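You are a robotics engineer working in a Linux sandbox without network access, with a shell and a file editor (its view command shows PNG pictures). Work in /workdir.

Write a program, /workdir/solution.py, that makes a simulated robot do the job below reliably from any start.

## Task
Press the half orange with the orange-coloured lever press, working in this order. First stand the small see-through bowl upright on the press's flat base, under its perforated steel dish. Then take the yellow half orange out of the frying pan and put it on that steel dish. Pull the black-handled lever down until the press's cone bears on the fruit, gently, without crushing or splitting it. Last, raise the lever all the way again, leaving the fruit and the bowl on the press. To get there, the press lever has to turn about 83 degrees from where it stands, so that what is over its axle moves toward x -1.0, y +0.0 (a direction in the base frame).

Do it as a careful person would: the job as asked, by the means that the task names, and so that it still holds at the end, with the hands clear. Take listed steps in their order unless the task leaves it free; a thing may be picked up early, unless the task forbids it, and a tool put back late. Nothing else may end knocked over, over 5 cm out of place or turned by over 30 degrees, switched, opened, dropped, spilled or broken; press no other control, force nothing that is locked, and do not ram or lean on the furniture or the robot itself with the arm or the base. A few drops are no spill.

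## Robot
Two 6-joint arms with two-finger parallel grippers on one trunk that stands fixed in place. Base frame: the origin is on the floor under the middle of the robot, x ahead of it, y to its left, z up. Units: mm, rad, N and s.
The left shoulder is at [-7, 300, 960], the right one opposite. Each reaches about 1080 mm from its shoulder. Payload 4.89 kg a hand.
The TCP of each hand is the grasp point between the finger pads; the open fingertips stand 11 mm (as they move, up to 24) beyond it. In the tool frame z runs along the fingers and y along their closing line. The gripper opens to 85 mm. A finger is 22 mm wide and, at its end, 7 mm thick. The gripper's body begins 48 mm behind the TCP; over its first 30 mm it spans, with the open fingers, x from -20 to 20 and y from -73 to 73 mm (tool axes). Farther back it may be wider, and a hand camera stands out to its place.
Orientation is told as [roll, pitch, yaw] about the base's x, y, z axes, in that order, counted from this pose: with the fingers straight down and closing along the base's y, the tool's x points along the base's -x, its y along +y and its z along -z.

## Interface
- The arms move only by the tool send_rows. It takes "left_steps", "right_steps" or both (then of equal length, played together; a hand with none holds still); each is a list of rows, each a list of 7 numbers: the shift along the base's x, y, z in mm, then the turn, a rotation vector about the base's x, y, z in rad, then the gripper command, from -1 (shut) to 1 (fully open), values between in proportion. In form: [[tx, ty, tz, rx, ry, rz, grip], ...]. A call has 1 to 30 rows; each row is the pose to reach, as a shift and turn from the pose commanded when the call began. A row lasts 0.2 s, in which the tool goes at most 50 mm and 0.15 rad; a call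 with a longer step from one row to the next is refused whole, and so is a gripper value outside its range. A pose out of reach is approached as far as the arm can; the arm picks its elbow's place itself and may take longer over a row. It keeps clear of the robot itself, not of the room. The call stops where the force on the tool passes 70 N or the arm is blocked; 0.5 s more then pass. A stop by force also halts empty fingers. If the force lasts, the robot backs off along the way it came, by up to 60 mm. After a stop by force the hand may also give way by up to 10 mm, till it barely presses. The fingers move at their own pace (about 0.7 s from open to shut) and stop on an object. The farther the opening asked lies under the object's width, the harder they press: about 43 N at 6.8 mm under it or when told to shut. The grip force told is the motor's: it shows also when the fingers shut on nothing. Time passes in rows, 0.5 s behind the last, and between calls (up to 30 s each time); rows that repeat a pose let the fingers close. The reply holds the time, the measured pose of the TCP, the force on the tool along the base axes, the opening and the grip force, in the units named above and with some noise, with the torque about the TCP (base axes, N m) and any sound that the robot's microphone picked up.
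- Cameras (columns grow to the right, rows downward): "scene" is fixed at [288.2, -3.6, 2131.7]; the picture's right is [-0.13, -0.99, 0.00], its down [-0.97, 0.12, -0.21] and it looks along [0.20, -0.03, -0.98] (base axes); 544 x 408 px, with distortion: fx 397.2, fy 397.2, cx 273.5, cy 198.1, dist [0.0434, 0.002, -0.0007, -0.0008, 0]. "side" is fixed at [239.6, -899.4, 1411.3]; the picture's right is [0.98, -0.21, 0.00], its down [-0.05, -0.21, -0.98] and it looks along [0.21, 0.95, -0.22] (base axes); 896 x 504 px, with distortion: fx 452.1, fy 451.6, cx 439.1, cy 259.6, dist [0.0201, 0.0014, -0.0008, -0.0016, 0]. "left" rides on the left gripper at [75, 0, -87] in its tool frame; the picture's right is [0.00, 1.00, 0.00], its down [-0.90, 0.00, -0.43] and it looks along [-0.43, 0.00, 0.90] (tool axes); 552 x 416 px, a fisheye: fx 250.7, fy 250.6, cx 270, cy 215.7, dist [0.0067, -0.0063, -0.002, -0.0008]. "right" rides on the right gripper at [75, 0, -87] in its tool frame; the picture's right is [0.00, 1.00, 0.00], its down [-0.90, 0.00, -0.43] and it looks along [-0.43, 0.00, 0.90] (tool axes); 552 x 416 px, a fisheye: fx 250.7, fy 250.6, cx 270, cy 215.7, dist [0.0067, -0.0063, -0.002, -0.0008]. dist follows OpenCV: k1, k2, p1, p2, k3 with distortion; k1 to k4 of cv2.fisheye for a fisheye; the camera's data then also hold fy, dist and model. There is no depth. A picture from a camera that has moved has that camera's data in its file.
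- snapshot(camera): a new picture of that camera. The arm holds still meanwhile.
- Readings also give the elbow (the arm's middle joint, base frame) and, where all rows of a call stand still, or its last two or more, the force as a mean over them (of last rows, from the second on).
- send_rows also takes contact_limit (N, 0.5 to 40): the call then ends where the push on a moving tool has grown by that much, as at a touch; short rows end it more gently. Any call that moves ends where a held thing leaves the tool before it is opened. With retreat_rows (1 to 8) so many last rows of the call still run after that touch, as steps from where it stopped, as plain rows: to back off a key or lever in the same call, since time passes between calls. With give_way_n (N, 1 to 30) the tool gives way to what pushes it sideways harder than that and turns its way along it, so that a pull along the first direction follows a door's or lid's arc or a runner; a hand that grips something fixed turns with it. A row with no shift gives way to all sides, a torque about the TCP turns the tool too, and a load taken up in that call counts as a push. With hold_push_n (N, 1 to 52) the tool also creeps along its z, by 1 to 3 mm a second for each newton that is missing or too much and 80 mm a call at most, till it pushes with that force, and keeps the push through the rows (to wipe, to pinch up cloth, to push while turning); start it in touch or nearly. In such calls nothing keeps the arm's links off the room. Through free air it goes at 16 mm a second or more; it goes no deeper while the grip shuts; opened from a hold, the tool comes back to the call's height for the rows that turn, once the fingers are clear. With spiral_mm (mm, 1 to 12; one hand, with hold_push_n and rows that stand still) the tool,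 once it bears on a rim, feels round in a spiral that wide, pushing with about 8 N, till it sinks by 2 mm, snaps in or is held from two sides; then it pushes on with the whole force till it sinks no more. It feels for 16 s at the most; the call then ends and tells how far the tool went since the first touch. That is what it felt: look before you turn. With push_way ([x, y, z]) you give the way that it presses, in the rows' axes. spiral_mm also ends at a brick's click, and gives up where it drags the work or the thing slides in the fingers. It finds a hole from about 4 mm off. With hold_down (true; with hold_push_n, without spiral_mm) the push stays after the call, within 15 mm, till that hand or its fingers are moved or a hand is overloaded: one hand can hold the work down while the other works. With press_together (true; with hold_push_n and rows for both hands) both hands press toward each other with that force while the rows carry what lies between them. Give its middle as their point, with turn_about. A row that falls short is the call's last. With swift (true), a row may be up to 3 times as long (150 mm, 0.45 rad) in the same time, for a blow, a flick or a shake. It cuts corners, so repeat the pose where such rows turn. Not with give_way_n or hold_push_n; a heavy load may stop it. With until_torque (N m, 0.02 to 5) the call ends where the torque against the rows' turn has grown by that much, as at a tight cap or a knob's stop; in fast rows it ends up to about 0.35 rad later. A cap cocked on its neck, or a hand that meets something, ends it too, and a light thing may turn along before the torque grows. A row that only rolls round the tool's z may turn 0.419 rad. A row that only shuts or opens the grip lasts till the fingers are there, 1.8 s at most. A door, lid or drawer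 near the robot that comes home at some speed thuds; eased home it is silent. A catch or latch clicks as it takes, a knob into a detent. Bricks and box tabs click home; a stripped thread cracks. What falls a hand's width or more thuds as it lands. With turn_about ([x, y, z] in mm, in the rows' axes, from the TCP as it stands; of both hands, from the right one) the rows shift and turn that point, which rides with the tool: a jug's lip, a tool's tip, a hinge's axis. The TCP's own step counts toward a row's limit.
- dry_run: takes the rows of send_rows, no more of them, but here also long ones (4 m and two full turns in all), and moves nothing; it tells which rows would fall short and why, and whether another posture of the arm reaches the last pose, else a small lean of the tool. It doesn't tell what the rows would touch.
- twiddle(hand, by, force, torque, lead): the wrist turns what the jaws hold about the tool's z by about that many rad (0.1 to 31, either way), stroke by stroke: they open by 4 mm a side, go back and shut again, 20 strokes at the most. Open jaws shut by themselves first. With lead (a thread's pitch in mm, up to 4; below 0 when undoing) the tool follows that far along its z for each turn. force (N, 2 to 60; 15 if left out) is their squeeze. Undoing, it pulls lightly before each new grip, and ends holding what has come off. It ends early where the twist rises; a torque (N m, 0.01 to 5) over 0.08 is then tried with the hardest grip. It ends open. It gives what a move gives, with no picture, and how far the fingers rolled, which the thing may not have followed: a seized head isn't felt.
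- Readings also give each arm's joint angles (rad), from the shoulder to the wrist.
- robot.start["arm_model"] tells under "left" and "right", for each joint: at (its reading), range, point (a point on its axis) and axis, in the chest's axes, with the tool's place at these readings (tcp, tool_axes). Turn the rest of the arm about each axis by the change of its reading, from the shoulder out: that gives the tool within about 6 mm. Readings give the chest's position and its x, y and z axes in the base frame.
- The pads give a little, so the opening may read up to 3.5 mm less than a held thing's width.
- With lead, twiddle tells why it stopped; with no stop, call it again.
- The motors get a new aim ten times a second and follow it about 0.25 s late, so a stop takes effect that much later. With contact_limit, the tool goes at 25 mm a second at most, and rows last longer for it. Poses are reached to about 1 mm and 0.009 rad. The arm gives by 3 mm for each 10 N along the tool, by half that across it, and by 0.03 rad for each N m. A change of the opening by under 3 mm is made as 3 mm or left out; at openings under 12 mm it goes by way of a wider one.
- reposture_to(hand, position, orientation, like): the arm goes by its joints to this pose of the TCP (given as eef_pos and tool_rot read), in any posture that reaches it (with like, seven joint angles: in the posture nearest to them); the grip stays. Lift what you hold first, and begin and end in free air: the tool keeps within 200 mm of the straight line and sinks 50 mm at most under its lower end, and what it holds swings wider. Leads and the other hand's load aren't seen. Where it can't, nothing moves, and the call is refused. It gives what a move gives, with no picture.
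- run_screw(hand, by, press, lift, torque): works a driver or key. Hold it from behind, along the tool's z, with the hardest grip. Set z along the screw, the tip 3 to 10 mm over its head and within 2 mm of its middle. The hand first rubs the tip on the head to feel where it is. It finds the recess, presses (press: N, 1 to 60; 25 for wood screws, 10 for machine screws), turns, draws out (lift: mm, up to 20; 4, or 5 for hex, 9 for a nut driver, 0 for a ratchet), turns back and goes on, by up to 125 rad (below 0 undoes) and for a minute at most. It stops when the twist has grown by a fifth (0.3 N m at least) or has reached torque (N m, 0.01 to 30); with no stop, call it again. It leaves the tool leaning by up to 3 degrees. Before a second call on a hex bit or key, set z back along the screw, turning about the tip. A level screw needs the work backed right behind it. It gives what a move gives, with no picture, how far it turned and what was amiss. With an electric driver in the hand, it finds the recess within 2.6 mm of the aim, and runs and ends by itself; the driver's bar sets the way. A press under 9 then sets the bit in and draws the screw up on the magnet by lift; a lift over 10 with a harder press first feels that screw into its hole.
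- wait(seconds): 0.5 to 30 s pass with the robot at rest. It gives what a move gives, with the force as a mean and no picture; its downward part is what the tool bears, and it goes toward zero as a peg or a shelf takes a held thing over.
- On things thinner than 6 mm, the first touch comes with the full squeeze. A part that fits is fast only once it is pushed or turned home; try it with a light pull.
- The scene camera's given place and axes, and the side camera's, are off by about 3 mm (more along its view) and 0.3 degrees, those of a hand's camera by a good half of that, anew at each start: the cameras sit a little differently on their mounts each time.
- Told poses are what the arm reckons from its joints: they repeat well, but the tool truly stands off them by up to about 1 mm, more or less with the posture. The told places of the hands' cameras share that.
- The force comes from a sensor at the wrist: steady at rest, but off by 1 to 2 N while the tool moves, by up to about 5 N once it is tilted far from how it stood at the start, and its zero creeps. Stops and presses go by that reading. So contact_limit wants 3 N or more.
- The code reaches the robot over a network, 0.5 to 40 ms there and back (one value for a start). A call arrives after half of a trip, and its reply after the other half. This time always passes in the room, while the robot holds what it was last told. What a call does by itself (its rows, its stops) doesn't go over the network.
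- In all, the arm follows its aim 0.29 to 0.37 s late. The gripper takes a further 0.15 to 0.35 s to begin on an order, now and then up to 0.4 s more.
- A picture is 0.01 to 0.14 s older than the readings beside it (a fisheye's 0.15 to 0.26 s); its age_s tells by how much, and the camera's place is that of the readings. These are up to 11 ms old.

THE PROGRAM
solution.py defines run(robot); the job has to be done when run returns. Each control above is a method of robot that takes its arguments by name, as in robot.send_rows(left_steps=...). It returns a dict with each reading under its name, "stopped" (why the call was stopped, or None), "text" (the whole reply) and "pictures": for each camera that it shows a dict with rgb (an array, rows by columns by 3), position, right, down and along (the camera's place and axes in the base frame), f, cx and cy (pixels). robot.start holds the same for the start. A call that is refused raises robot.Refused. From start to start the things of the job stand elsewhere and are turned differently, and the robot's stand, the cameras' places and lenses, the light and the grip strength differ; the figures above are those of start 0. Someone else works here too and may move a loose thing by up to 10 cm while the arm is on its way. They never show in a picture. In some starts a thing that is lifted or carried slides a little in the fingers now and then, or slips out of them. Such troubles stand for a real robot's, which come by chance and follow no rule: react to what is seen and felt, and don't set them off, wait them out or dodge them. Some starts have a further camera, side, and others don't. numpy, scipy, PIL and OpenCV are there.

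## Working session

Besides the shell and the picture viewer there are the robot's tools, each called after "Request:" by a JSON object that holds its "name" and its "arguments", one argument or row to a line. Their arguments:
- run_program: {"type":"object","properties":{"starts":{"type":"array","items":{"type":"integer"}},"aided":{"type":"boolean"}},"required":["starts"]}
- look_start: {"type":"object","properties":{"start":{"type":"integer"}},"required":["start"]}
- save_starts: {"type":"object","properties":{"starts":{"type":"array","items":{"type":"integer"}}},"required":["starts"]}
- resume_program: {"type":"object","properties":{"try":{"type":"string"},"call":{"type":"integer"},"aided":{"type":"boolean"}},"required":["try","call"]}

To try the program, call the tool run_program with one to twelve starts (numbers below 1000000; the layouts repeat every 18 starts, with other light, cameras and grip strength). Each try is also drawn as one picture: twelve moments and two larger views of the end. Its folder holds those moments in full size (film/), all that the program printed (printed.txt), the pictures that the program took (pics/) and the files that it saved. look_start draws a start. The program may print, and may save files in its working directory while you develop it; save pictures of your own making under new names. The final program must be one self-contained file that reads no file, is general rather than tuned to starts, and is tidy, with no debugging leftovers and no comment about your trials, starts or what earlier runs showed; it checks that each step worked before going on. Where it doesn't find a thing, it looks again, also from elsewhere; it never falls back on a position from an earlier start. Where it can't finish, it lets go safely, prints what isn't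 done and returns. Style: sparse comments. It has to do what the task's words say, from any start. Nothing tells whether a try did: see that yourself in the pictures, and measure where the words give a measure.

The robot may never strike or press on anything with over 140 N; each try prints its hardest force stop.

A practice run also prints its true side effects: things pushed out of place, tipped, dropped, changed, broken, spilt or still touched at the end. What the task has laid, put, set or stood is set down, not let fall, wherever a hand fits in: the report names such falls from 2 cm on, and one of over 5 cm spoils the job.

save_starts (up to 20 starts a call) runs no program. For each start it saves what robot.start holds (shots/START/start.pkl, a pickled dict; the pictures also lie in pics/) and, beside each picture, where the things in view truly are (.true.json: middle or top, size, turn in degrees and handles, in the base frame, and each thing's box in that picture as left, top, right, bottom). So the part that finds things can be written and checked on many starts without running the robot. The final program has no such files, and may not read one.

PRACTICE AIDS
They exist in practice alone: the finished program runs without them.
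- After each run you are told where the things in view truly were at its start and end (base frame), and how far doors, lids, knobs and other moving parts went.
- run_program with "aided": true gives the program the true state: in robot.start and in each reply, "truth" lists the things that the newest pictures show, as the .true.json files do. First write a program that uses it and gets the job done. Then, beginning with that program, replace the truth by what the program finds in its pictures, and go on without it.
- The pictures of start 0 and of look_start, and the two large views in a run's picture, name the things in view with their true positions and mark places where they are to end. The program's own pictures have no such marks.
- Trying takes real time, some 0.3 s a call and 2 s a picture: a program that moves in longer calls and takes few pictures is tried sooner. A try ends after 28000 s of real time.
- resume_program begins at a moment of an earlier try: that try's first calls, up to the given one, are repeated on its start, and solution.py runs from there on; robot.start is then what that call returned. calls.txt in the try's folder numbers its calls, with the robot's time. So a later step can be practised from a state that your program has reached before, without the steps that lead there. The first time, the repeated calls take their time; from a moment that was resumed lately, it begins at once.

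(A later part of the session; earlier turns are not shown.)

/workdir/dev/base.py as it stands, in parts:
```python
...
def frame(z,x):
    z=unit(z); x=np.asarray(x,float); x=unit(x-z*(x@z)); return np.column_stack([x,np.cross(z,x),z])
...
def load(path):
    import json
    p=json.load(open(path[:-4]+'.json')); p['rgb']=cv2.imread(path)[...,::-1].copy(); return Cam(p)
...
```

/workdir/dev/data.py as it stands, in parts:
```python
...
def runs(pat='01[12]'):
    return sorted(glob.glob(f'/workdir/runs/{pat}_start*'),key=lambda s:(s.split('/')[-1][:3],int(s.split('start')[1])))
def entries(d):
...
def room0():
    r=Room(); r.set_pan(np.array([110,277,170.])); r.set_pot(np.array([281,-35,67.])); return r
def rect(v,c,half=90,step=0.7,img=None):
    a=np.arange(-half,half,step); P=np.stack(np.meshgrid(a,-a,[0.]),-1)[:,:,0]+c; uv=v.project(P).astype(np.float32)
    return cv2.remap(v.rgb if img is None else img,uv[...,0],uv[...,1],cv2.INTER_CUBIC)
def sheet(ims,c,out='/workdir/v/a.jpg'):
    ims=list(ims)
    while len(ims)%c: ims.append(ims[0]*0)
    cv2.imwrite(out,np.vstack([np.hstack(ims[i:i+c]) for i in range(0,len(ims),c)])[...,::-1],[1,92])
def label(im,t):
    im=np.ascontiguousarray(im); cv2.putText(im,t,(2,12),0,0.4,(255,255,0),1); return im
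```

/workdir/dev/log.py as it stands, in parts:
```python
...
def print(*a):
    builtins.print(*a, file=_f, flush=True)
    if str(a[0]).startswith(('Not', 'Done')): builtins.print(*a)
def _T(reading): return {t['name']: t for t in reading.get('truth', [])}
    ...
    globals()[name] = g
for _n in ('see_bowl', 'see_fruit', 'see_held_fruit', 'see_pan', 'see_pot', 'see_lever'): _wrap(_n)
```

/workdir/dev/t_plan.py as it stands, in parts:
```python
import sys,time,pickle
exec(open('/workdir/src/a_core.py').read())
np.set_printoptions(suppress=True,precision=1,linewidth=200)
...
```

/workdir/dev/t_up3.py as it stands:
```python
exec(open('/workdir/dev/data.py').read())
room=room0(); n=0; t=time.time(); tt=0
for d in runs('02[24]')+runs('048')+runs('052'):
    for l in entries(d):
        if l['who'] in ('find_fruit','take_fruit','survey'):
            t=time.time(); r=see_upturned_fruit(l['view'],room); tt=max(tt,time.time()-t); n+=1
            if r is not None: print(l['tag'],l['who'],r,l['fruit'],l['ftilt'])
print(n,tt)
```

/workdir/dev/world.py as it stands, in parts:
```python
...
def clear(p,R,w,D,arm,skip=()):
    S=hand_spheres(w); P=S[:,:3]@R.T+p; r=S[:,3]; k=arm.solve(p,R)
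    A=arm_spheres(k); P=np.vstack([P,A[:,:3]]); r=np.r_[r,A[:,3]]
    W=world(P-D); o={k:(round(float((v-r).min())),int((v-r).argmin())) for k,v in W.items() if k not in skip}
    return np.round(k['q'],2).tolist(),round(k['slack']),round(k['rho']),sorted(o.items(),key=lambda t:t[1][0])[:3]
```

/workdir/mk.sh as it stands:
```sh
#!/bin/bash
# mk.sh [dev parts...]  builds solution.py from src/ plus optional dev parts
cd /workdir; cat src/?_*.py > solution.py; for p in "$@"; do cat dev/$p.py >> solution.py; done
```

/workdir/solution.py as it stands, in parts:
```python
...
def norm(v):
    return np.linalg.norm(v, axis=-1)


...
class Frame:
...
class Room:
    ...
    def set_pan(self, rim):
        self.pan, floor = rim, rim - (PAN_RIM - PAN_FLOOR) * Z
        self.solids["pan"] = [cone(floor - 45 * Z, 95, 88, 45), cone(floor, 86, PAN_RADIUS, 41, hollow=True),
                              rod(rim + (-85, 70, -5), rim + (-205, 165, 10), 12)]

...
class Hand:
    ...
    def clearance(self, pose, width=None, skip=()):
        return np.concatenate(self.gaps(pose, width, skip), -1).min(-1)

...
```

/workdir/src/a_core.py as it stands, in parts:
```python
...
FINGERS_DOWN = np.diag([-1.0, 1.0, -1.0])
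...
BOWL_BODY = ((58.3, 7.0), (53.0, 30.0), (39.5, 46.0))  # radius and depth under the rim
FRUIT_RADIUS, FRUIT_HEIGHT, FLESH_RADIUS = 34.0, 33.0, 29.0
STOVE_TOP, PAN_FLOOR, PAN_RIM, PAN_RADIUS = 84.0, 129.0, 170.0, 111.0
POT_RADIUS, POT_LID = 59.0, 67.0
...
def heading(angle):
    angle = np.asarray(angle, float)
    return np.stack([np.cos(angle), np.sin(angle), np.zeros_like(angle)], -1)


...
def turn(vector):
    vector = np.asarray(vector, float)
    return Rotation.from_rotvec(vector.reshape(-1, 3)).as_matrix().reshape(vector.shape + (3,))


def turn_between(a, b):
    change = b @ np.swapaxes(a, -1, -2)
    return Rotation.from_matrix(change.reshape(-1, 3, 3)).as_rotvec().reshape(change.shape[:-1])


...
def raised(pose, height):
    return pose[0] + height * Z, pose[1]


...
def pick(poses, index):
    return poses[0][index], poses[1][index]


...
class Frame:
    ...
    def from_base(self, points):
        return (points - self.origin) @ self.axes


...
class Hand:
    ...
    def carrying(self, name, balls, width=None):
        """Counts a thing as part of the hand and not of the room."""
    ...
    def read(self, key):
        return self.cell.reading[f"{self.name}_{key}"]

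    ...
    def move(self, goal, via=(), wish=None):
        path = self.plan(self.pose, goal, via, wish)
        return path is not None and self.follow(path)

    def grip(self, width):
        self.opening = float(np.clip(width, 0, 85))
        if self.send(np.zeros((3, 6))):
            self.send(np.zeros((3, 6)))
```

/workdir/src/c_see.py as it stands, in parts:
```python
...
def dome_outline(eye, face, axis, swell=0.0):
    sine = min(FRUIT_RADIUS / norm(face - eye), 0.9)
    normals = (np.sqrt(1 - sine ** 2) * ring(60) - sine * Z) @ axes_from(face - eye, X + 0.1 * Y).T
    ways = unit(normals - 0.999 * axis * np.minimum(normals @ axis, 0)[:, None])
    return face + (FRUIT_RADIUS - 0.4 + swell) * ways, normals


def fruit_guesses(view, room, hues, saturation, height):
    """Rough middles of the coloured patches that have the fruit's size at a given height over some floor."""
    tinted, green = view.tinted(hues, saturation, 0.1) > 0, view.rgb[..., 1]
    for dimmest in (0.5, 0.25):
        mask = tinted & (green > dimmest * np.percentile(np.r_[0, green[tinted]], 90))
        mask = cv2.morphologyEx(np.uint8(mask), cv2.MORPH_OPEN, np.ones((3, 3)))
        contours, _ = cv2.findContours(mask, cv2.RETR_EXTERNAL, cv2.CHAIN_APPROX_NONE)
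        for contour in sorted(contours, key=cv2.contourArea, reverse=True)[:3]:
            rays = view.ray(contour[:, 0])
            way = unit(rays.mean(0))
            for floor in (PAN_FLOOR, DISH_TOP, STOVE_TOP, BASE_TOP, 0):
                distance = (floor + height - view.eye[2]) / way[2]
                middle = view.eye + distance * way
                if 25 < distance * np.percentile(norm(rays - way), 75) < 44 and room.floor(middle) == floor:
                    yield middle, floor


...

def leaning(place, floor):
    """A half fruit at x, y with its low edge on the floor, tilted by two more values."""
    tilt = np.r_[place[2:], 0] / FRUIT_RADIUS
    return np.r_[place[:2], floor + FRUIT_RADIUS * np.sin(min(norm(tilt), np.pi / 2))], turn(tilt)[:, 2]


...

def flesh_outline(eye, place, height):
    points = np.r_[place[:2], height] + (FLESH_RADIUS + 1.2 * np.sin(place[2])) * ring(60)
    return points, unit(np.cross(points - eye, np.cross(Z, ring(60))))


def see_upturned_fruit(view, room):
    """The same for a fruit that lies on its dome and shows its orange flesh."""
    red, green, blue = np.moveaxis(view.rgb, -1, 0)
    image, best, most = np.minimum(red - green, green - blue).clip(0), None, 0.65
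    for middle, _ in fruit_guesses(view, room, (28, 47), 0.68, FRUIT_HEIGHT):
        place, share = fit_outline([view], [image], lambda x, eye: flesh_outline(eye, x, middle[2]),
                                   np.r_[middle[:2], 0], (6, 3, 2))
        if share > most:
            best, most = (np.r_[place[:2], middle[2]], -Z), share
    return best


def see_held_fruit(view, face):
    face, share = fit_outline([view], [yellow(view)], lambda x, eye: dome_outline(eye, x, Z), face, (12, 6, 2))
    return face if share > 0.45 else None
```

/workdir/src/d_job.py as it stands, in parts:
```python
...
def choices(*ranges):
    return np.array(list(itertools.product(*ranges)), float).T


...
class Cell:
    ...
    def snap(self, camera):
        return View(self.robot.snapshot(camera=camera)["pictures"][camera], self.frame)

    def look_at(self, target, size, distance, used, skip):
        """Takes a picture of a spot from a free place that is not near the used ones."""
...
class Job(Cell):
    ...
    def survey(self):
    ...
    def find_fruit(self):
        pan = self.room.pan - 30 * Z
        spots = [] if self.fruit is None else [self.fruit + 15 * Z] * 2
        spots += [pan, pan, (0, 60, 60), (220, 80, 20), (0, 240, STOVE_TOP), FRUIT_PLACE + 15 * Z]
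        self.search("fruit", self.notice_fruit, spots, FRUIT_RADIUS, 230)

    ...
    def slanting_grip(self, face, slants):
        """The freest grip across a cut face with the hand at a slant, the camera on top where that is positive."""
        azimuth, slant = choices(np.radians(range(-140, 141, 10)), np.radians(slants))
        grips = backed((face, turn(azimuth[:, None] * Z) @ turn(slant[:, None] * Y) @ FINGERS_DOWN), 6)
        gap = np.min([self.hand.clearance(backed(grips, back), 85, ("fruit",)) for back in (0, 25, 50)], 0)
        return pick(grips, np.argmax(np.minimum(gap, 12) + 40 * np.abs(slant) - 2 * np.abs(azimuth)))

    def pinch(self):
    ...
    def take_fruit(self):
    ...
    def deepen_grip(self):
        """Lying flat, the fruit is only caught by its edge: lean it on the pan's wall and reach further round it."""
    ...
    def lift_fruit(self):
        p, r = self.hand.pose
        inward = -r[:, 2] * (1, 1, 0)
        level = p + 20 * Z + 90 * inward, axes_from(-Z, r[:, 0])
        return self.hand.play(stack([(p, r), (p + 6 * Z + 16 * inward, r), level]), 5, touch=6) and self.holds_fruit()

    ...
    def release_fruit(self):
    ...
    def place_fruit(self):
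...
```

View /workdir/v/a.jpg

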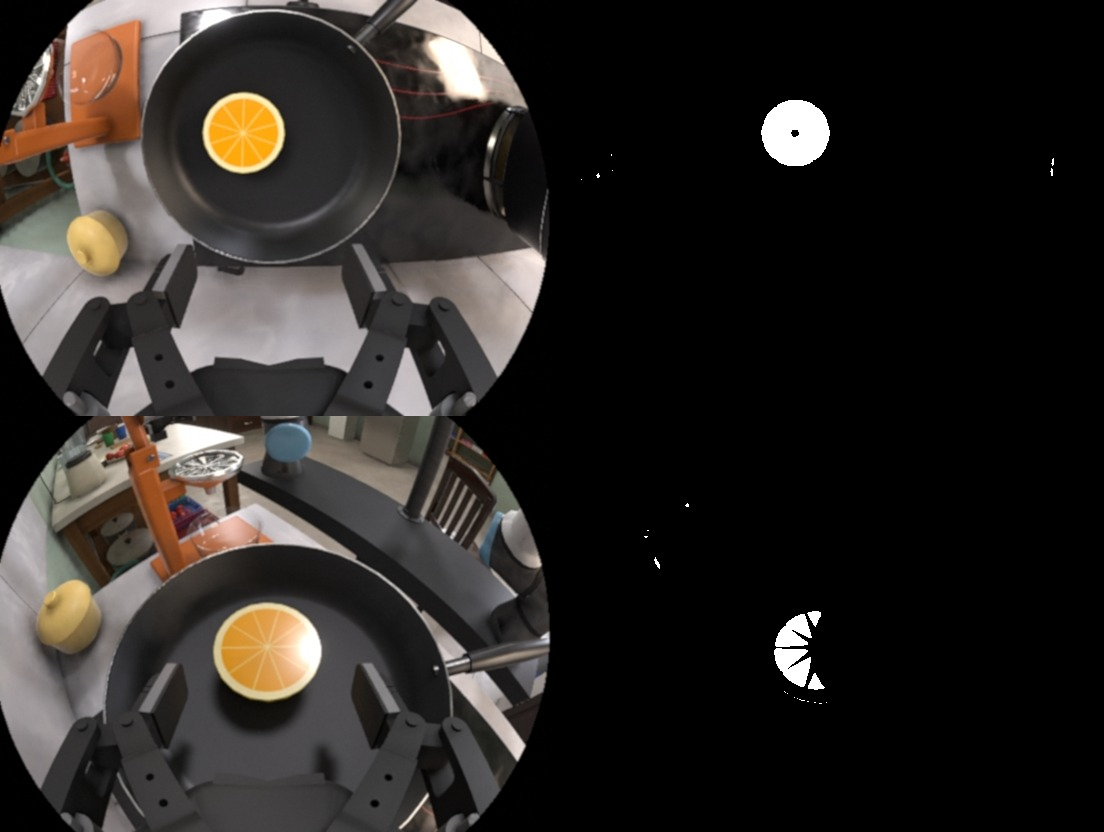

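```bash
cd /workdir && python - <<'E'
p='src/a_core.py'; s=open(p).read()
s=s.replace("FRUIT_RADIUS, FRUIT_HEIGHT, FLESH_RADIUS = 34.0, 33.0, 29.0\n","FRUIT_RADIUS, FRUIT_HEIGHT = 34.0, 33.0\n")
open(p,'w').write(s)

p='src/c_see.py'; s=open(p).read()
a=s.index('def flesh_outline'); b=s.index('def see_held_fruit')
s=s[:a]+'''def see_upturned_fruit(view, room):
    """The same for a fruit that lies on its dome and shows its orange flesh, on which there may be glare."""
    red, green, blue = np.moveaxis(view.rgb, -1, 0)
    image, best, most = (1.5 * green - blue - 0.5 * red).clip(0, 0.1), None, 0.6
    for saturation in (0.6, 0.3):
        for middle, floor in fruit_guesses(view, room, (28, 44), saturation, FRUIT_HEIGHT):
            place, share = fit_outline([view], [image], lambda x, eye: dome_outline(eye, *upturned(x, floor)),
                                       np.r_[middle[:2], 0], (12, 5, 2))
            if share > most:
                best, most = upturned(place, floor)[:2], share
    return best


'''+s[b:]
s=s.replace('''def leaning(place''','''def upturned(place, floor):
    return np.r_[place[:2], floor + FRUIT_HEIGHT], -Z, 1.2 * np.sin(place[2])


def leaning(place''')
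open(p,'w').write(s)

p='src/d_job.py'; s=open(p).read()
s=s.replace('''        return pick(grips, np.argmax(np.minimum(gap, 12) + 40 * np.abs(slant) - 2 * np.abs(azimuth)))
''','''        variety = np.random.uniform(0, 3, len(gap))  # so that another attempt comes from another side
        return pick(grips, np.argmax(np.minimum(gap, 12) + 40 * np.abs(slant) - 2 * np.abs(azimuth) + variety))
''')
open(p,'w').write(s)
E
cat > dev/t_up4.py <<'E'
exec(open('/workdir/dev/data.py').read())
room=room0(); f0=fit_outline; sh=[]
def fit_outline(*a):
    r=f0(*a); sh.append(round(float(r[1]),2)); return r
for d in runs(sys.argv[1]):
  for l in entries(d):
    if l['fruit'] is None or l['camera']!='left': continue
    sh.clear(); r=see_upturned_fruit(l['view'],room); up=l['ftilt']>150
    if up or r is not None: print(l['tag'],l['who'],l['ftilt'],r and (r[0]-l['fruit']).round(1),sh)
E
python dev/t_up4.py 058 | head -12; python dev/t_up3.py
cat > dev/e10.py <<'E'
def state(h, t):
    h.cell.snap('left'); o = _T(h.cell.robot.shot).get('orange half')
    builtins.print(t, f"{h.cell.reading['clock']:.0f}s", o and (h.cell.frame.from_base(np.array(o['centre'])).round(), o['tilt']))
def run(robot):
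    j = Job(robot); j.survey(); h = j.hand
    for _ in range(4):
        j.find_fruit()
        if j.take_fruit():
            if j.deepen_grip() and j.lift_fruit(): break
            j.release_fruit()
    spot = j.room.pan * (1, 1, 0) + np.r_[np.random.uniform(-25, 25, 2), 236]
    g = j.slanting_grip(spot, (95,))
    with h.carrying('fruit', np.array([[0, 0, 6, 30.]])):
        h.move(g, [raised(h.pose, 90)])
    h.grip(85); robot.wait(seconds=2); j.fruit = None
    used = []
    for _ in range(3):
        v = j.look_at(j.room.pan - 20 * Z, 34, 230, used, ('fruit',)); used.append(v.eye)
    state(h, 'dropped')
    try: j.place_fruit()
    except Unfinished as e: builtins.print('UNFINISHED', e)
    state(h, 'end')
E
sed -i "s/'see_fruit', /'see_fruit', 'see_upturned_fruit', /" dev/log.py; ./mk.sh log e10
```

```text
058_203:0 find_fruit 180 [-1.5  0.1 33. ] [1.0, 1.0, 1.0, 1.0]
058_203:1 reach_fruit 180 [-0.3 -1.7 33. ] [0.9, 0.9]
058_203:2 find_fruit 180 [-0.5 -1.4 33. ] [1.0, 1.0, 1.0, 1.0]
058_203:3 reach_fruit 180 [-0.5 -1.7 33. ] [0.9, 0.9]
058_203:4 find_fruit 180 [-0.1 -1.4 33. ] [1.0, 1.0, 1.0, 1.0]
058_203:5 reach_fruit 180 [-0.3 -1.6 33. ] [0.93, 0.93, 0.52]
058_203:6 find_fruit 180 [-0.5 -1.1 33. ] [1.0, 1.0, 1.0, 1.0]
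058_203:7 reach_fruit 180 [-0.3 -1.4 33. ] [0.92, 0.92]
058_203:8 find_fruit 180 [-0.3 -1.6 33. ] [1.0, 1.0, 1.0, 1.0]
058_203:9 reach_fruit 180 [-0.2 -1.6 33. ] [0.93, 0.93, 0.52]
058_203:10 find_fruit 180 [-0.3 -1.6 33. ] [1.0, 1.0, 1.0, 1.0]
058_203:11 reach_fruit 180 [-0.5 -1.5 33. ] [0.9, 0.9, 0.58]
022_23:8 find_fruit (array([217.1, -15.7,  33. ]), array([-0., -0., -1.])) [ -1.   1. 172.] 0
022_25:0 survey (array([-657.3, 1539.2,   33. ]), array([-0., -0., -1.])) [110. 275. 129.] 0
022_27:0 survey (array([-3027.4,  2587.6,    33. ]), array([-0., -0., -1.])) [110. 275. 129.] 0
024_32:16 find_fruit (array([186.1, -20.8,  33. ]), array([-0., -0., -1.])) [ -2.  -1. 172.] 0
024_33:10 find_fruit (array([199.9,  -8.1,  33. ]), array([-0., -0., -1.])) [ -2.  -1. 172.] 0
024_35:10 find_fruit (array([211.3, -12.1,  33. ]), array([-0., -0., -1.])) [ -1.  -2. 172.] 0
024_36:12 find_fruit (array([183.1, -21.5,  33. ]), array([-0., -0., -1.])) [ -3.   0. 172.] 0
024_41:0 survey (array([-3107. ,  2671.2,    33. ]), array([-0., -0., -1.])) [110. 275. 129.] 0
024_41:8 find_fruit (array([217.2,  -2.8,  33. ]), array([-0., -0., -1.])) [ -1.   1. 172.] 0
048_35:8 find_fruit (array([210.8,  -8.5,  33. ]), array([-0., -0., -1.])) [ -3.  -1. 172.] 0
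048_42:0 survey (array([-3160.7,  2692.4,    33. ]), array([-0., -0., -1.])) [110. 275. 129.] 0
048_44:8 find_fruit (array([206.3,  -7.2,  33. ]), array([-0., -0., -1.])) [ -2.   3. 172.] 0
048_49:8 find_fruit (array([254. , -80.9,  33. ]), array([-0., -0., -1.])) [ -3.  -2. 172.] 0
048_49:12 find_fruit (array([248.8, -80. ,  33. ]), array([-0., -0., -1.])) [ -4.  -2. 172.] 0
052_203:8 find_fruit (array([216.2,  -2.1,  33. ]), array([-0., -0., -1.])) [ -1.  -1. 172.] 0
052_207:10 find_fruit (array([245.8, -86. ,  33. ]), array([-0., -0., -1.])) [ -1.   1. 172.] 0
052_209:1 survey (array([  79.3, -282. ,   33. ]), array([-0., -0., -1.])) [110. 275. 129.] 0
263 0.11299490928649902
```

Request:
{"name": "run_program", "arguments": {
  "starts": [64,65,66,67],
  "aided": true
}}

```text
start 64: the program ran to its end; ended at 130 s after 63 calls; force stops 0; side effects: none; picture: runs/059_start64/film.png
truly, at the start (base frame, mm): clear bowl middle [727.0, -53.0, 883.0], turned 163.0 degrees; press foot top [485.0, -160.0, 874.0], turned -90.0 degrees; orange half middle [600.0, 115.0, 1005.0], turned 0.0 degrees; press dish top [490.0, -160.0, 1032.0], turned -90.0 degrees; press lever middle [577.0, -160.0, 1221.0], turned to 95.0 degrees (shut 0.0, open 95.0); frying pan middle [542.0, 162.0, 1016.0], turned 141.0 degrees; glass pot lid middle [605.0, 542.0, 1123.0], turned 0.0 degrees; black pot middle [605.0, 542.0, 1044.0], turned 55.0 degrees; right stove knob middle [425.0, 155.0, 911.0], turned to 0.0 degrees (shut 0.0, open 160.0); big red cooker switch middle [824.0, 445.0, 1416.0], turned to 0.0 degrees (shut 0.0, open 22.0); small red socket switch middle [824.0, 487.0, 1432.0], turned to 0.0 degrees (shut 0.0, open 22.0)
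truly, at the end (base frame, mm): clear bowl middle [727.0, -53.0, 883.0], turned 163.0 degrees; press foot top [485.0, -160.0, 874.0], turned -90.0 degrees; orange half middle [489.0, -158.0, 1048.0], turned -43.0 degrees; press dish top [490.0, -160.0, 1032.0], turned -90.0 degrees; press lever middle [577.0, -160.0, 1221.0], turned to 95.0 degrees (shut 0.0, open 95.0); citrus press middle [505.0, -160.0, 976.0], turned -90.0 degrees; frying pan middle [545.0, 160.0, 1016.0], turned 142.0 degrees; salt bowl lid middle [772.0, -195.0, 939.0], turned 0.0 degrees; salt bowl middle [772.0, -195.0, 891.0], turned 0.0 degrees; right stove knob middle [425.0, 155.0, 911.0], turned to 0.0 degrees (shut 0.0, open 160.0)
truly, parts that move: press lever turns from 0 (shut) to 95 (open) degrees: 95 at the start, 95 to 95 on the way, 95 at the end; right stove knob turns from 0 (shut) to 160 (open) degrees: 0 at the start, 0 to 0 on the way, 0 at the end; big red cooker switch turns from 0 (shut) to 22 (open) degrees: 0 at the start, 0 to 0 on the way, 0 at the end; small red socket switch turns from 0 (shut) to 22 (open) degrees: 0 at the start, 0 to 0 on the way, 0 at the end
dropped 69s (array([132., 278., 148.]), 0)
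end 130s (array([ -2.,   2., 191.]), 0)

start 65: the program ran to its end; ended at 133 s after 63 calls; force stops 0; side effects: none; picture: runs/059_start65/film.png
truly, at the start (base frame, mm): clear bowl middle [729.0, -63.0, 883.0], turned -179.0 degrees; press foot top [485.0, -160.0, 874.0], turned -90.0 degrees; orange half middle [600.0, 115.0, 1005.0], turned 0.0 degrees; press dish top [490.0, -160.0, 1032.0], turned -90.0 degrees; press lever middle [577.0, -160.0, 1221.0], turned to 95.0 degrees (shut 0.0, open 95.0); ginger root middle [613.0, -289.0, 1574.0], turned 60.0 degrees; steel plate middle [650.0, -300.0, 1570.0], turned 0.0 degrees; yellow-rimmed sieve middle [650.0, -334.0, 1610.0], turned -90.0 degrees
truly, at the end (base frame, mm): clear bowl middle [729.0, -63.0, 883.0], turned -179.0 degrees; press foot top [485.0, -160.0, 874.0], turned -90.0 degrees; orange half middle [487.0, -161.0, 1048.0], turned -40.0 degrees; press dish top [490.0, -160.0, 1032.0], turned -90.0 degrees; press lever middle [577.0, -160.0, 1221.0], turned to 95.0 degrees (shut 0.0, open 95.0); citrus press middle [505.0, -160.0, 976.0], turned -90.0 degrees; frying pan middle [547.0, 159.0, 1016.0], turned 142.0 degrees; salt bowl lid middle [772.0, -195.0, 939.0], turned 0.0 degrees; salt bowl middle [772.0, -195.0, 891.0], turned 0.0 degrees; ginger root middle [613.0, -289.0, 1574.0], turned 60.0 degrees; steel plate middle [650.0, -300.0, 1570.0], turned 0.0 degrees; right stove knob middle [425.0, 155.0, 911.0], turned to 0.0 degrees (shut 0.0, open 160.0)
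truly, parts that move: press lever turns from 0 (shut) to 95 (open) degrees: 95 at the start, 95 to 95 on the way, 95 at the end; right stove knob turns from 0 (shut) to 160 (open) degrees: 0 at the start, 0 to 0 on the way, 0 at the end; big red cooker switch turns from 0 (shut) to 22 (open) degrees: 0 at the start, 0 to 0 on the way, 0 at the end
dropped 67s (array([140., 273., 143.]), 0)
end 133s (array([ -2.,   0., 186.]), 0)

start 66: the program ran to its end; ended at 139 s after 66 calls; force stops 0; side effects: none; picture: runs/059_start66/film.png
truly, at the start (base frame, mm): clear bowl middle [805.0, -122.0, 883.0], turned 0.0 degrees; press foot top [535.0, -210.0, 874.0], turned -90.0 degrees; orange half middle [650.0, 65.0, 1005.0], turned 0.0 degrees; press dish top [540.0, -210.0, 1032.0], turned -90.0 degrees; press lever middle [627.0, -210.0, 1221.0], turned to 95.0 degrees (shut 0.0, open 95.0); ginger root middle [663.0, -339.0, 1574.0], turned 60.0 degrees; steel plate middle [700.0, -350.0, 1570.0], turned 0.0 degrees; yellow-rimmed sieve middle [700.0, -384.0, 1610.0], turned -90.0 degrees
truly, at the end (base frame, mm): clear bowl middle [805.0, -122.0, 883.0], turned 0.0 degrees; press foot top [535.0, -210.0, 874.0], turned -90.0 degrees; orange half middle [539.0, -208.0, 1048.0], turned -41.0 degrees; press dish top [540.0, -210.0, 1032.0], turned -90.0 degrees; press lever middle [627.0, -210.0, 1221.0], turned to 95.0 degrees (shut 0.0, open 95.0); citrus press middle [555.0, -210.0, 976.0], turned -90.0 degrees; frying pan middle [596.0, 106.0, 1016.0], turned 141.0 degrees; salt bowl lid middle [822.0, -245.0, 939.0], turned 0.0 degrees; salt bowl middle [822.0, -245.0, 891.0], turned 0.0 degrees; ginger root middle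 [663.0, -339.0, 1574.0], turned 60.0 degrees; right stove knob middle [475.0, 105.0, 911.0], turned to 0.0 degrees (shut 0.0, open 160.0); steel plate middle [700.0, -350.0, 1570.0], turned 0.0 degrees
truly, parts that move: press lever turns from 0 (shut) to 95 (open) degrees: 95 at the start, 95 to 95 on the way, 95 at the end; right stove knob turns from 0 (shut) to 160 (open) degrees: 0 at the start, 0 to 0 on the way, 0 at the end; big red cooker switch turns from 0 (shut) to 22 (open) degrees: 0 at the start, 0 to 0 on the way, 0 at the end
dropped 71s (array([136., 274., 144.]), 0)
end 138s (array([  1.,   2., 187.]), 0)

start 67: the program ran to its end; ended at 134 s after 62 calls; force stops 0; side effects: none; picture: runs/059_start67/film.png
truly, at the start (base frame, mm): clear bowl middle [855.0, -72.0, 883.0], turned 0.0 degrees; press foot top [585.0, -160.0, 874.0], turned -90.0 degrees; orange half middle [700.0, 115.0, 1005.0], turned 0.0 degrees; press dish top [590.0, -160.0, 1032.0], turned -90.0 degrees; press lever middle [677.0, -160.0, 1221.0], turned to 95.0 degrees (shut 0.0, open 95.0)
truly, at the end (base frame, mm): clear bowl middle [855.0, -72.0, 883.0], turned 0.0 degrees; press foot top [585.0, -160.0, 874.0], turned -90.0 degrees; orange half middle [587.0, -158.0, 1048.0], turned -38.0 degrees; press dish top [590.0, -160.0, 1032.0], turned -90.0 degrees; press lever middle [677.0, -160.0, 1221.0], turned to 95.0 degrees (shut 0.0, open 95.0); citrus press middle [605.0, -160.0, 976.0], turned -90.0 degrees; frying pan middle [649.0, 161.0, 1016.0], turned 142.0 degrees; salt bowl lid middle [872.0, -195.0, 939.0], turned 0.0 degrees; salt bowl middle [872.0, -195.0, 891.0], turned 0.0 degrees; right stove knob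 middle [525.0, 155.0, 911.0], turned to 0.0 degrees (shut 0.0, open 160.0)
truly, parts that move: press lever turns from 0 (shut) to 95 (open) degrees: 95 at the start, 95 to 95 on the way, 95 at the end; right stove knob turns from 0 (shut) to 160 (open) degrees: 0 at the start, 0 to 0 on the way, 0 at the end; big red cooker switch turns from 0 (shut) to 22 (open) degrees: 0 at the start, 0 to 0 on the way, 0 at the end
dropped 68s (array([133., 272., 145.]), 0)
end 134s (array([ -4.,   1., 188.]), 0)
```

```bash
cd /workdir && grep -A14 "lift_fruit" runs/059_start64/log.txt | head -24 | cut -c1-150; cat > dev/t_up3.py <<'E'
exec(open('/workdir/dev/data.py').read())
room=room0(); n=0; t=time.time(); tt=0; f0=fit_outline; sh=[]; ims=[]
def fit_outline(*a):
    r=f0(*a); sh.append(round(float(r[1]),2)); return r
for d in runs('02[24]')+runs('048')+runs('052')+runs('059'):
    for l in entries(d):
        if l['who'] in ('find_fruit','take_fruit','reach_fruit','survey','find_bowl','press'):
            sh.clear(); t=time.time(); r=see_upturned_fruit(l['view'],room); tt=max(tt,time.time()-t); n+=1
            if r is not None:
                print(l['tag'],l['who'],r[0],max(sh)); ims.append(label(np.uint8(255*rect(l['view'],r[0],70,0.7).clip(0,1)),l['tag']))
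print(n,tt)
if ims: sheet(ims[:24],6)
E
python dev/t_up3.py
```

```text
 54 l lift_fruit 29 [131.2 275.2 175.8] w 64.8 11.9 F [ 0.3 -0.2 -1.4] 
 56 l lift_fruit 3 [127.7 274.9 176.8] w 64.8 11.8 F [ 0.7  0.5 -1.4] 
  PLAN [112.3 274.8 235.5] NONE 0.6s
 58 l grip<_run_code 3 [127.7 274.9 176.7] w 85.1 0.1 F [ 0.6  0.1 -0.7] 
  PLAN [155.9 274.9 289.1] 24.7 mid 43.1 len 125 top 289 0.0s
 62 l follow<move<look_at 3 [130.9 275.2 190.4] w 85.1 0.0 F [-0.1 -0.  -0.7] 
 64 l follow<move<look_at 5 [156.5 275.3 288.8] w 85.1 0.2 F [ 0.  -0.2 -0.4] 
  SNAP 4 left <module> clear  [236.  106.6  26.1] t0 orange [132.  277.6 148.1] t0 95.0
  PLAN [158.7 343.8 269.7] 59.8 mid 67.6 len 215 top 289 0.0s
 66 l follow<move<look_at 9 [158.5 343.6 270.5] w 85.1 0.1 F [-0.5 -0.9  0.7] 
  SNAP 5 left <module> clear  [236.  106.6  26.1] t0 orange [132.  277.6 148.1] t0 95.0
  PLAN [ 57.6 274.9 288.2] 60.6 mid 69.3 len 255 top 288 0.0s
 69 l follow<move<look_at 10 [ 57.8 274.9 287.7] w 85.1 0.0 F [1.6 0.2 0. ] 
  SNAP 6 left <module> clear  [236.  106.6  26.1] t0 orange [132.  277.6 148.1] t0 95.0
  SNAP 7 left state clear  [236.  106.6  26.1] t0 orange [132.  277.6 148.1] t0 95.0
  PLAN [155.9 274.9 279.1] 76.1 mid 76.7 len 175 top 288 0.0s
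--
 108 l lift_fruit<place_fruit 29 [133.  273.6 176.7] w 64.8 10.5 F [ 0.4 -0.1 -1.2] 
 109 l lift_fruit<place_fruit 3 [129.2 274.2 178.4] w 64.8 9.7 F [ 0.2 -0.1 -1.2] 
  PLAN [  0.    0.  203.4] 8.2 mid 24.4 len 375 top 240 0.1s
 114 l follow<move<carry_fruit 21 [  7.   74.6 238.5] w 64.8 10.2 F [ 0.4  0.8 -1.1] 
 118 l follow<move<carry_fruit 11 [  0.5   0.2 203.2] w 64.8 9.9 F [ 0.2  0.3 -0.8] 
  SNAP 10 left carry_fruit clear  [236.  106.6  26.1] t0 orange [  4.   -2.4 209.1] t2 95.0
  HELD [-4.4  0.2 -5.9] 2
022_6:9 press [-3002.   2545.7    33. ] 1.0
022_23:8 find_fruit [217.1 -15.7  33. ] 0.68
022_25:0 survey [-657.3 1539.2   33. ] 1.0
022_27:0 survey [-3027.4  2587.6    33. ] 0.97
024_32:4 find_bowl [348.3 -80.5  33. ] 0.73
024_32:16 find_fruit [186.1 -20.8  33. ] 0.63
024_33:10 find_fruit [199.9  -8.1  33. ] 0.68
024_33:15 find_bowl [-1781.5 -3554.1    33. ] 0.83
024_35:10 find_fruit [211.3 -12.1  33. ] 0.65
024_36:12 find_fruit [183.1 -21.5  33. ] 0.65
024_37:13 find_bowl [-1750.2 -3490.     33. ] 0.63
024_41:0 survey [-3107.   2671.2    33. ] 0.97
024_41:8 find_fruit [217.2  -2.8  33. ] 0.65
048_35:8 find_fruit [210.8  -8.5  33. ] 0.72
048_42:0 survey [-3160.7  2692.4    33. ] 0.7
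048_43:13 find_bowl [-1665.4 -3320.4    33. ] 0.93
048_44:8 find_fruit [206.3  -7.2  33. ] 0.62
048_49:8 find_fruit [254.  -80.9  33. ] 0.67
048_49:12 find_fruit [248.8 -80.   33. ] 0.68
052_203:8 find_fruit [216.2  -2.1  33. ] 0.63
052_207:10 find_fruit [245.8 -86.   33. ] 0.65
052_209:1 survey [  79.3 -282.    33. ] 0.67
059_67:0 survey [-3111.7  2647.8    33. ] 0.97
454 0.13481950759887695
```

View /workdir/v/a.jpg

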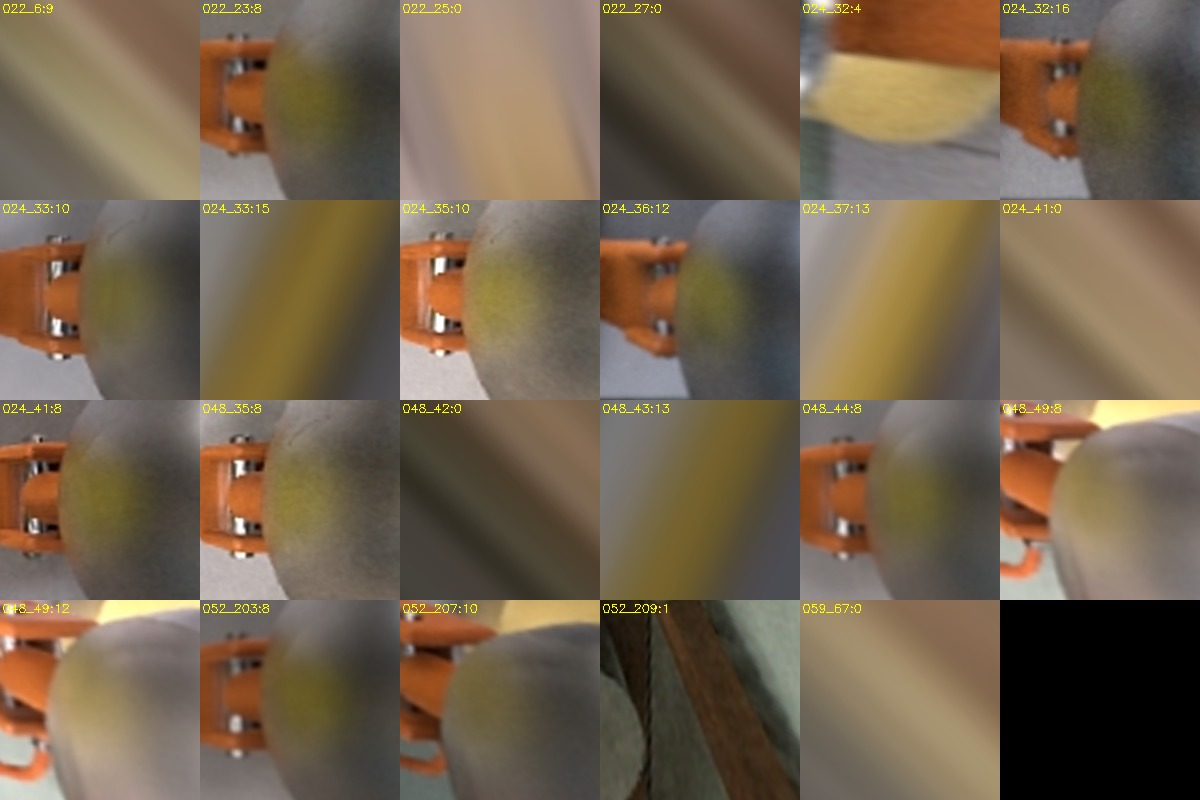

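```bash
cd /workdir && python - <<'E'
p='src/c_see.py'; s=open(p).read()
s=s.replace(".clip(0, 0.1), None, 0.6\n",".clip(0, 0.1), None, 0.8\n")
s=s.replace('''                if 25 < distance * np.percentile(norm(rays - way), 75) < 44 and room.floor(middle) == floor:
''','''                radius = distance * np.percentile(norm(rays - way), 75)
                if 25 < radius < 44 and distance < 600 and room.floor(middle) == floor:
''')
open(p,'w').write(s)
p='dev/e10.py'; s=open(p).read()
s=s.replace("np.r_[np.random.uniform(-25, 25, 2), 236]","np.r_[-38, np.random.uniform(-15, 15), 214]").replace("(95,)","(-100,)")
open(p,'w').write(s)
E
python dev/t_up3.py; ./mk.sh log e10; python - <<'E'
import sys,pickle,glob; sys.path.insert(0,'/workdir')
import os; os.chdir('/tmp')
from solution import *
import builtins
start=pickle.load(open(sorted(glob.glob('/workdir/shots/*/start.pkl'))[0],'rb'))
class R: pass
R.start=start
for org in ((490,-160,860),(590,-160,860),(540,-210,860)):
    j=Job(R); j.frame=Frame(org,0); j.room.set_pan(np.array([110,275,170.]))
    for x,z in ((-38,214),(-45,214),(-38,225),(-50,225)):
        g=j.slanting_grip(np.array([110+x,275,z]),(-100,)); builtins.print(org,x,z,j.hand.clearance(g,65).round(1),g[1][:,2].round(2))
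E
```

```text
454 0.1104271411895752
(490, -160, 860) -38 214 -11.8 [ 0.9 -0.3  0.2]
(490, -160, 860) -45 214 -5.6 [ 0.9 -0.3  0.2]
(490, -160, 860) -38 225 -11.8 [ 0.9 -0.3  0.2]
(490, -160, 860) -50 225 -1.3 [ 0.9 -0.3  0.2]
(590, -160, 860) -38 214 -3.4 [ 0.9 -0.3  0.2]
(590, -160, 860) -45 214 0.9 [ 1.  -0.2  0.2]
(590, -160, 860) -38 225 -3.4 [ 0.9 -0.3  0.2]
(590, -160, 860) -50 225 7.8 [ 0.9 -0.3  0.2]
(540, -210, 860) -38 214 -15.5 [0.5 0.8 0.2]
(540, -210, 860) -45 214 -13.7 [0.5 0.8 0.2]
(540, -210, 860) -38 225 -16.3 [0.6 0.8 0.2]
(540, -210, 860) -50 225 -12.8 [ 0.9 -0.3  0.2]
```

```bash
cd /workdir && python - <<'E'
p='dev/e10.py'; s=open(p).read()
a=s.index('    spot = '); b=s.index('    h.grip(85)')
s=s[:a]+'''    az, roll, z = choices(np.radians(range(0, 360, 10)), np.radians([0, 180]), (208, 216, 226, 240))
    G = j.room.pan * (1, 1, 0) + 42 * heading(az) + z[:, None] * Z, turn(az[:, None] * Z) @ turn(np.radians(97) * Y) @ FINGERS_DOWN @ turn(roll[:, None] * Z)
    with h.carrying('fruit', np.array([[0, 0, 6, 30.]])):
        gap = h.clearance(G, 85)
        for i in np.argsort(-np.minimum(gap, 8) + 0.1 * z + 0.5 * norm(turn_between(FINGERS_DOWN, G[1])))[:6]:
            if h.move(pick(G, i), [raised(h.pose, 90), raised(pick(G, i), 50)]): break
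'''+s[b:]
open(p,'w').write(s)
E
./mk.sh log e10
```

```text
(no output)
```

Request:
{"name": "run_program", "arguments": {
  "starts": [64,66,67,68],
  "aided": true
}}

```text
start 64: the program ran to its end; ended at 121 s after 56 calls; force stops 0; side effects: none; picture: runs/060_start64/film.png
truly, at the start (base frame, mm): clear bowl middle [727.0, -53.0, 883.0], turned 163.0 degrees; press foot top [485.0, -160.0, 874.0], turned -90.0 degrees; orange half middle [600.0, 115.0, 1005.0], turned 0.0 degrees; press dish top [490.0, -160.0, 1032.0], turned -90.0 degrees; press lever middle [577.0, -160.0, 1221.0], turned to 95.0 degrees (shut 0.0, open 95.0); frying pan middle [542.0, 162.0, 1016.0], turned 141.0 degrees; glass pot lid middle [605.0, 542.0, 1123.0], turned 0.0 degrees; black pot middle [605.0, 542.0, 1044.0], turned 55.0 degrees; right stove knob middle [425.0, 155.0, 911.0], turned to 0.0 degrees (shut 0.0, open 160.0); big red cooker switch middle [824.0, 445.0, 1416.0], turned to 0.0 degrees (shut 0.0, open 22.0); small red socket switch middle [824.0, 487.0, 1432.0], turned to 0.0 degrees (shut 0.0, open 22.0)
truly, at the end (base frame, mm): clear bowl middle [727.0, -53.0, 883.0], turned 163.0 degrees; press foot top [485.0, -160.0, 874.0], turned -90.0 degrees; orange half middle [490.0, -159.0, 1048.0], turned -33.0 degrees; press dish top [490.0, -160.0, 1032.0], turned -90.0 degrees; press lever middle [577.0, -160.0, 1221.0], turned to 95.0 degrees (shut 0.0, open 95.0); citrus press middle [505.0, -160.0, 976.0], turned -90.0 degrees; salt bowl lid middle [772.0, -195.0, 939.0], turned 0.0 degrees; frying pan middle [547.0, 163.0, 1016.0], turned 142.0 degrees; salt bowl middle [772.0, -195.0, 891.0], turned 0.0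 degrees; right stove knob middle [425.0, 155.0, 911.0], turned to 0.0 degrees (shut 0.0, open 160.0)
truly, parts that move: press lever turns from 0 (shut) to 95 (open) degrees: 95 at the start, 95 to 95 on the way, 95 at the end; right stove knob turns from 0 (shut) to 160 (open) degrees: 0 at the start, 0 to 0 on the way, 0 at the end; big red cooker switch turns from 0 (shut) to 22 (open) degrees: 0 at the start, 0 to 0 on the way, 0 at the end; small red socket switch turns from 0 (shut) to 22 (open) degrees: 0 at the start, 0 to 0 on the way, 0 at the end
dropped 79s (array([ 60., 292., 148.]), 180)
end 120s (array([ -1.,   0., 191.]), 0)

start 66: the program ran to its end; ended at 136 s after 64 calls; force stops 0; side effects: none; picture: runs/060_start66/film.png
truly, at the start (base frame, mm): clear bowl middle [805.0, -122.0, 883.0], turned 0.0 degrees; press foot top [535.0, -210.0, 874.0], turned -90.0 degrees; orange half middle [650.0, 65.0, 1005.0], turned 0.0 degrees; press dish top [540.0, -210.0, 1032.0], turned -90.0 degrees; press lever middle [627.0, -210.0, 1221.0], turned to 95.0 degrees (shut 0.0, open 95.0); ginger root middle [663.0, -339.0, 1574.0], turned 60.0 degrees; steel plate middle [700.0, -350.0, 1570.0], turned 0.0 degrees; yellow-rimmed sieve middle [700.0, -384.0, 1610.0], turned -90.0 degrees
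truly, at the end (base frame, mm): clear bowl middle [805.0, -122.0, 883.0], turned 0.0 degrees; press foot top [535.0, -210.0, 874.0], turned -90.0 degrees; orange half middle [538.0, -207.0, 1048.0], turned -40.0 degrees; press dish top [540.0, -210.0, 1032.0], turned -90.0 degrees; press lever middle [627.0, -210.0, 1221.0], turned to 95.0 degrees (shut 0.0, open 95.0); citrus press middle [555.0, -210.0, 976.0], turned -90.0 degrees; frying pan middle [596.0, 110.0, 1016.0], turned 141.0 degrees; salt bowl lid middle [822.0, -245.0, 939.0], turned 0.0 degrees; salt bowl middle [822.0, -245.0, 891.0], turned 0.0 degrees; ginger root middle [663.0, -339.0, 1574.0], turned 60.0 degrees; right stove knob middle [475.0, 105.0, 911.0], turned to 0.0 degrees (shut 0.0, open 160.0); steel plate middle [700.0, -350.0, 1570.0], turned 0.0 degrees
truly, parts that move: press lever turns from 0 (shut) to 95 (open) degrees: 95 at the start, 95 to 95 on the way, 95 at the end; right stove knob turns from 0 (shut) to 160 (open) degrees: 0 at the start, 0 to 0 on the way, 0 at the end; big red cooker switch turns from 0 (shut) to 22 (open) degrees: 0 at the start, 0 to 0 on the way, 0 at the end
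dropped 71s (array([137., 273., 144.]), 0)
end 136s (array([  0.,   3., 187.]), 0)

start 67: the program ran to its end; ended at 142 s after 66 calls; force stops 0; side effects: none; picture: runs/060_start67/film.png
truly, at the start (base frame, mm): clear bowl middle [855.0, -72.0, 883.0], turned 0.0 degrees; press foot top [585.0, -160.0, 874.0], turned -90.0 degrees; orange half middle [700.0, 115.0, 1005.0], turned 0.0 degrees; press dish top [590.0, -160.0, 1032.0], turned -90.0 degrees; press lever middle [677.0, -160.0, 1221.0], turned to 95.0 degrees (shut 0.0, open 95.0)
truly, at the end (base frame, mm): clear bowl middle [855.0, -72.0, 883.0], turned 0.0 degrees; press foot top [585.0, -160.0, 874.0], turned -90.0 degrees; orange half middle [597.0, -160.0, 1048.0], turned 29.0 degrees; press dish top [590.0, -160.0, 1032.0], turned -90.0 degrees; press lever middle [677.0, -160.0, 1221.0], turned to 95.0 degrees (shut 0.0, open 95.0); citrus press middle [605.0, -160.0, 976.0], turned -90.0 degrees; frying pan middle [643.0, 159.0, 1016.0], turned 143.0 degrees; right stove knob middle [525.0, 155.0, 911.0], turned to 0.0 degrees (shut 0.0, open 160.0); salt bowl lid middle [872.0, -195.0, 939.0], turned 0.0 degrees; salt bowl middle [872.0, -195.0, 891.0], turned 0.0 degrees
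truly, parts that move: press lever turns from 0 (shut) to 95 (open) degrees: 95 at the start, 95 to 95 on the way, 95 at the end; right stove knob turns from 0 (shut) to 160 (open) degrees: 0 at the start, 0 to 0 on the way, 0 at the end; big red cooker switch turns from 0 (shut) to 22 (open) degrees: 0 at the start, 0 to 0 on the way, 0 at the end
dropped 80s (array([ 58., 291., 145.]), 180)
end 141s (array([  6.,  -1., 188.]), 0)

start 68: the program ran to its end; ended at 143 s after 82 calls; force stops 0; side effects: none; picture: runs/060_start68/film.png
truly, at the start (base frame, mm): clear bowl middle [805.0, -72.0, 883.0], turned 0.0 degrees; press foot top [535.0, -160.0, 874.0], turned -90.0 degrees; orange half middle [650.0, 115.0, 1005.0], turned 0.0 degrees; press dish top [540.0, -160.0, 1032.0], turned -90.0 degrees; press lever middle [627.0, -160.0, 1221.0], turned to 95.0 degrees (shut 0.0, open 95.0); steel plate middle [700.0, -300.0, 1570.0], turned 0.0 degrees; yellow-rimmed sieve middle [700.0, -334.0, 1610.0], turned -90.0 degrees
truly, at the end (base frame, mm): clear bowl middle [805.0, -72.0, 883.0], turned 0.0 degrees; press foot top [535.0, -160.0, 874.0], turned -90.0 degrees; orange half middle [542.0, -160.0, 1048.0], turned 28.0 degrees; press dish top [540.0, -160.0, 1032.0], turned -90.0 degrees; press lever middle [627.0, -160.0, 1221.0], turned to 95.0 degrees (shut 0.0, open 95.0); citrus press middle [555.0, -160.0, 976.0], turned -90.0 degrees; frying pan middle [594.0, 164.0, 1016.0], turned 141.0 degrees; right stove knob middle [475.0, 155.0, 911.0], turned to 0.0 degrees (shut 0.0, open 160.0); salt bowl lid middle [822.0, -195.0, 939.0], turned 0.0 degrees; salt bowl middle [822.0, -195.0, 891.0], turned 0.0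 degrees
truly, parts that move: press lever turns from 0 (shut) to 95 (open) degrees: 95 at the start, 95 to 95 on the way, 95 at the end; right stove knob turns from 0 (shut) to 160 (open) degrees: 0 at the start, 0 to 0 on the way, 0 at the end; big red cooker switch turns from 0 (shut) to 22 (open) degrees: 0 at the start, 0 to 0 on the way, 0 at the end
dropped 79s (array([ 58., 295., 146.]), 180)
end 142s (array([  3.,   1., 189.]), 0)
```

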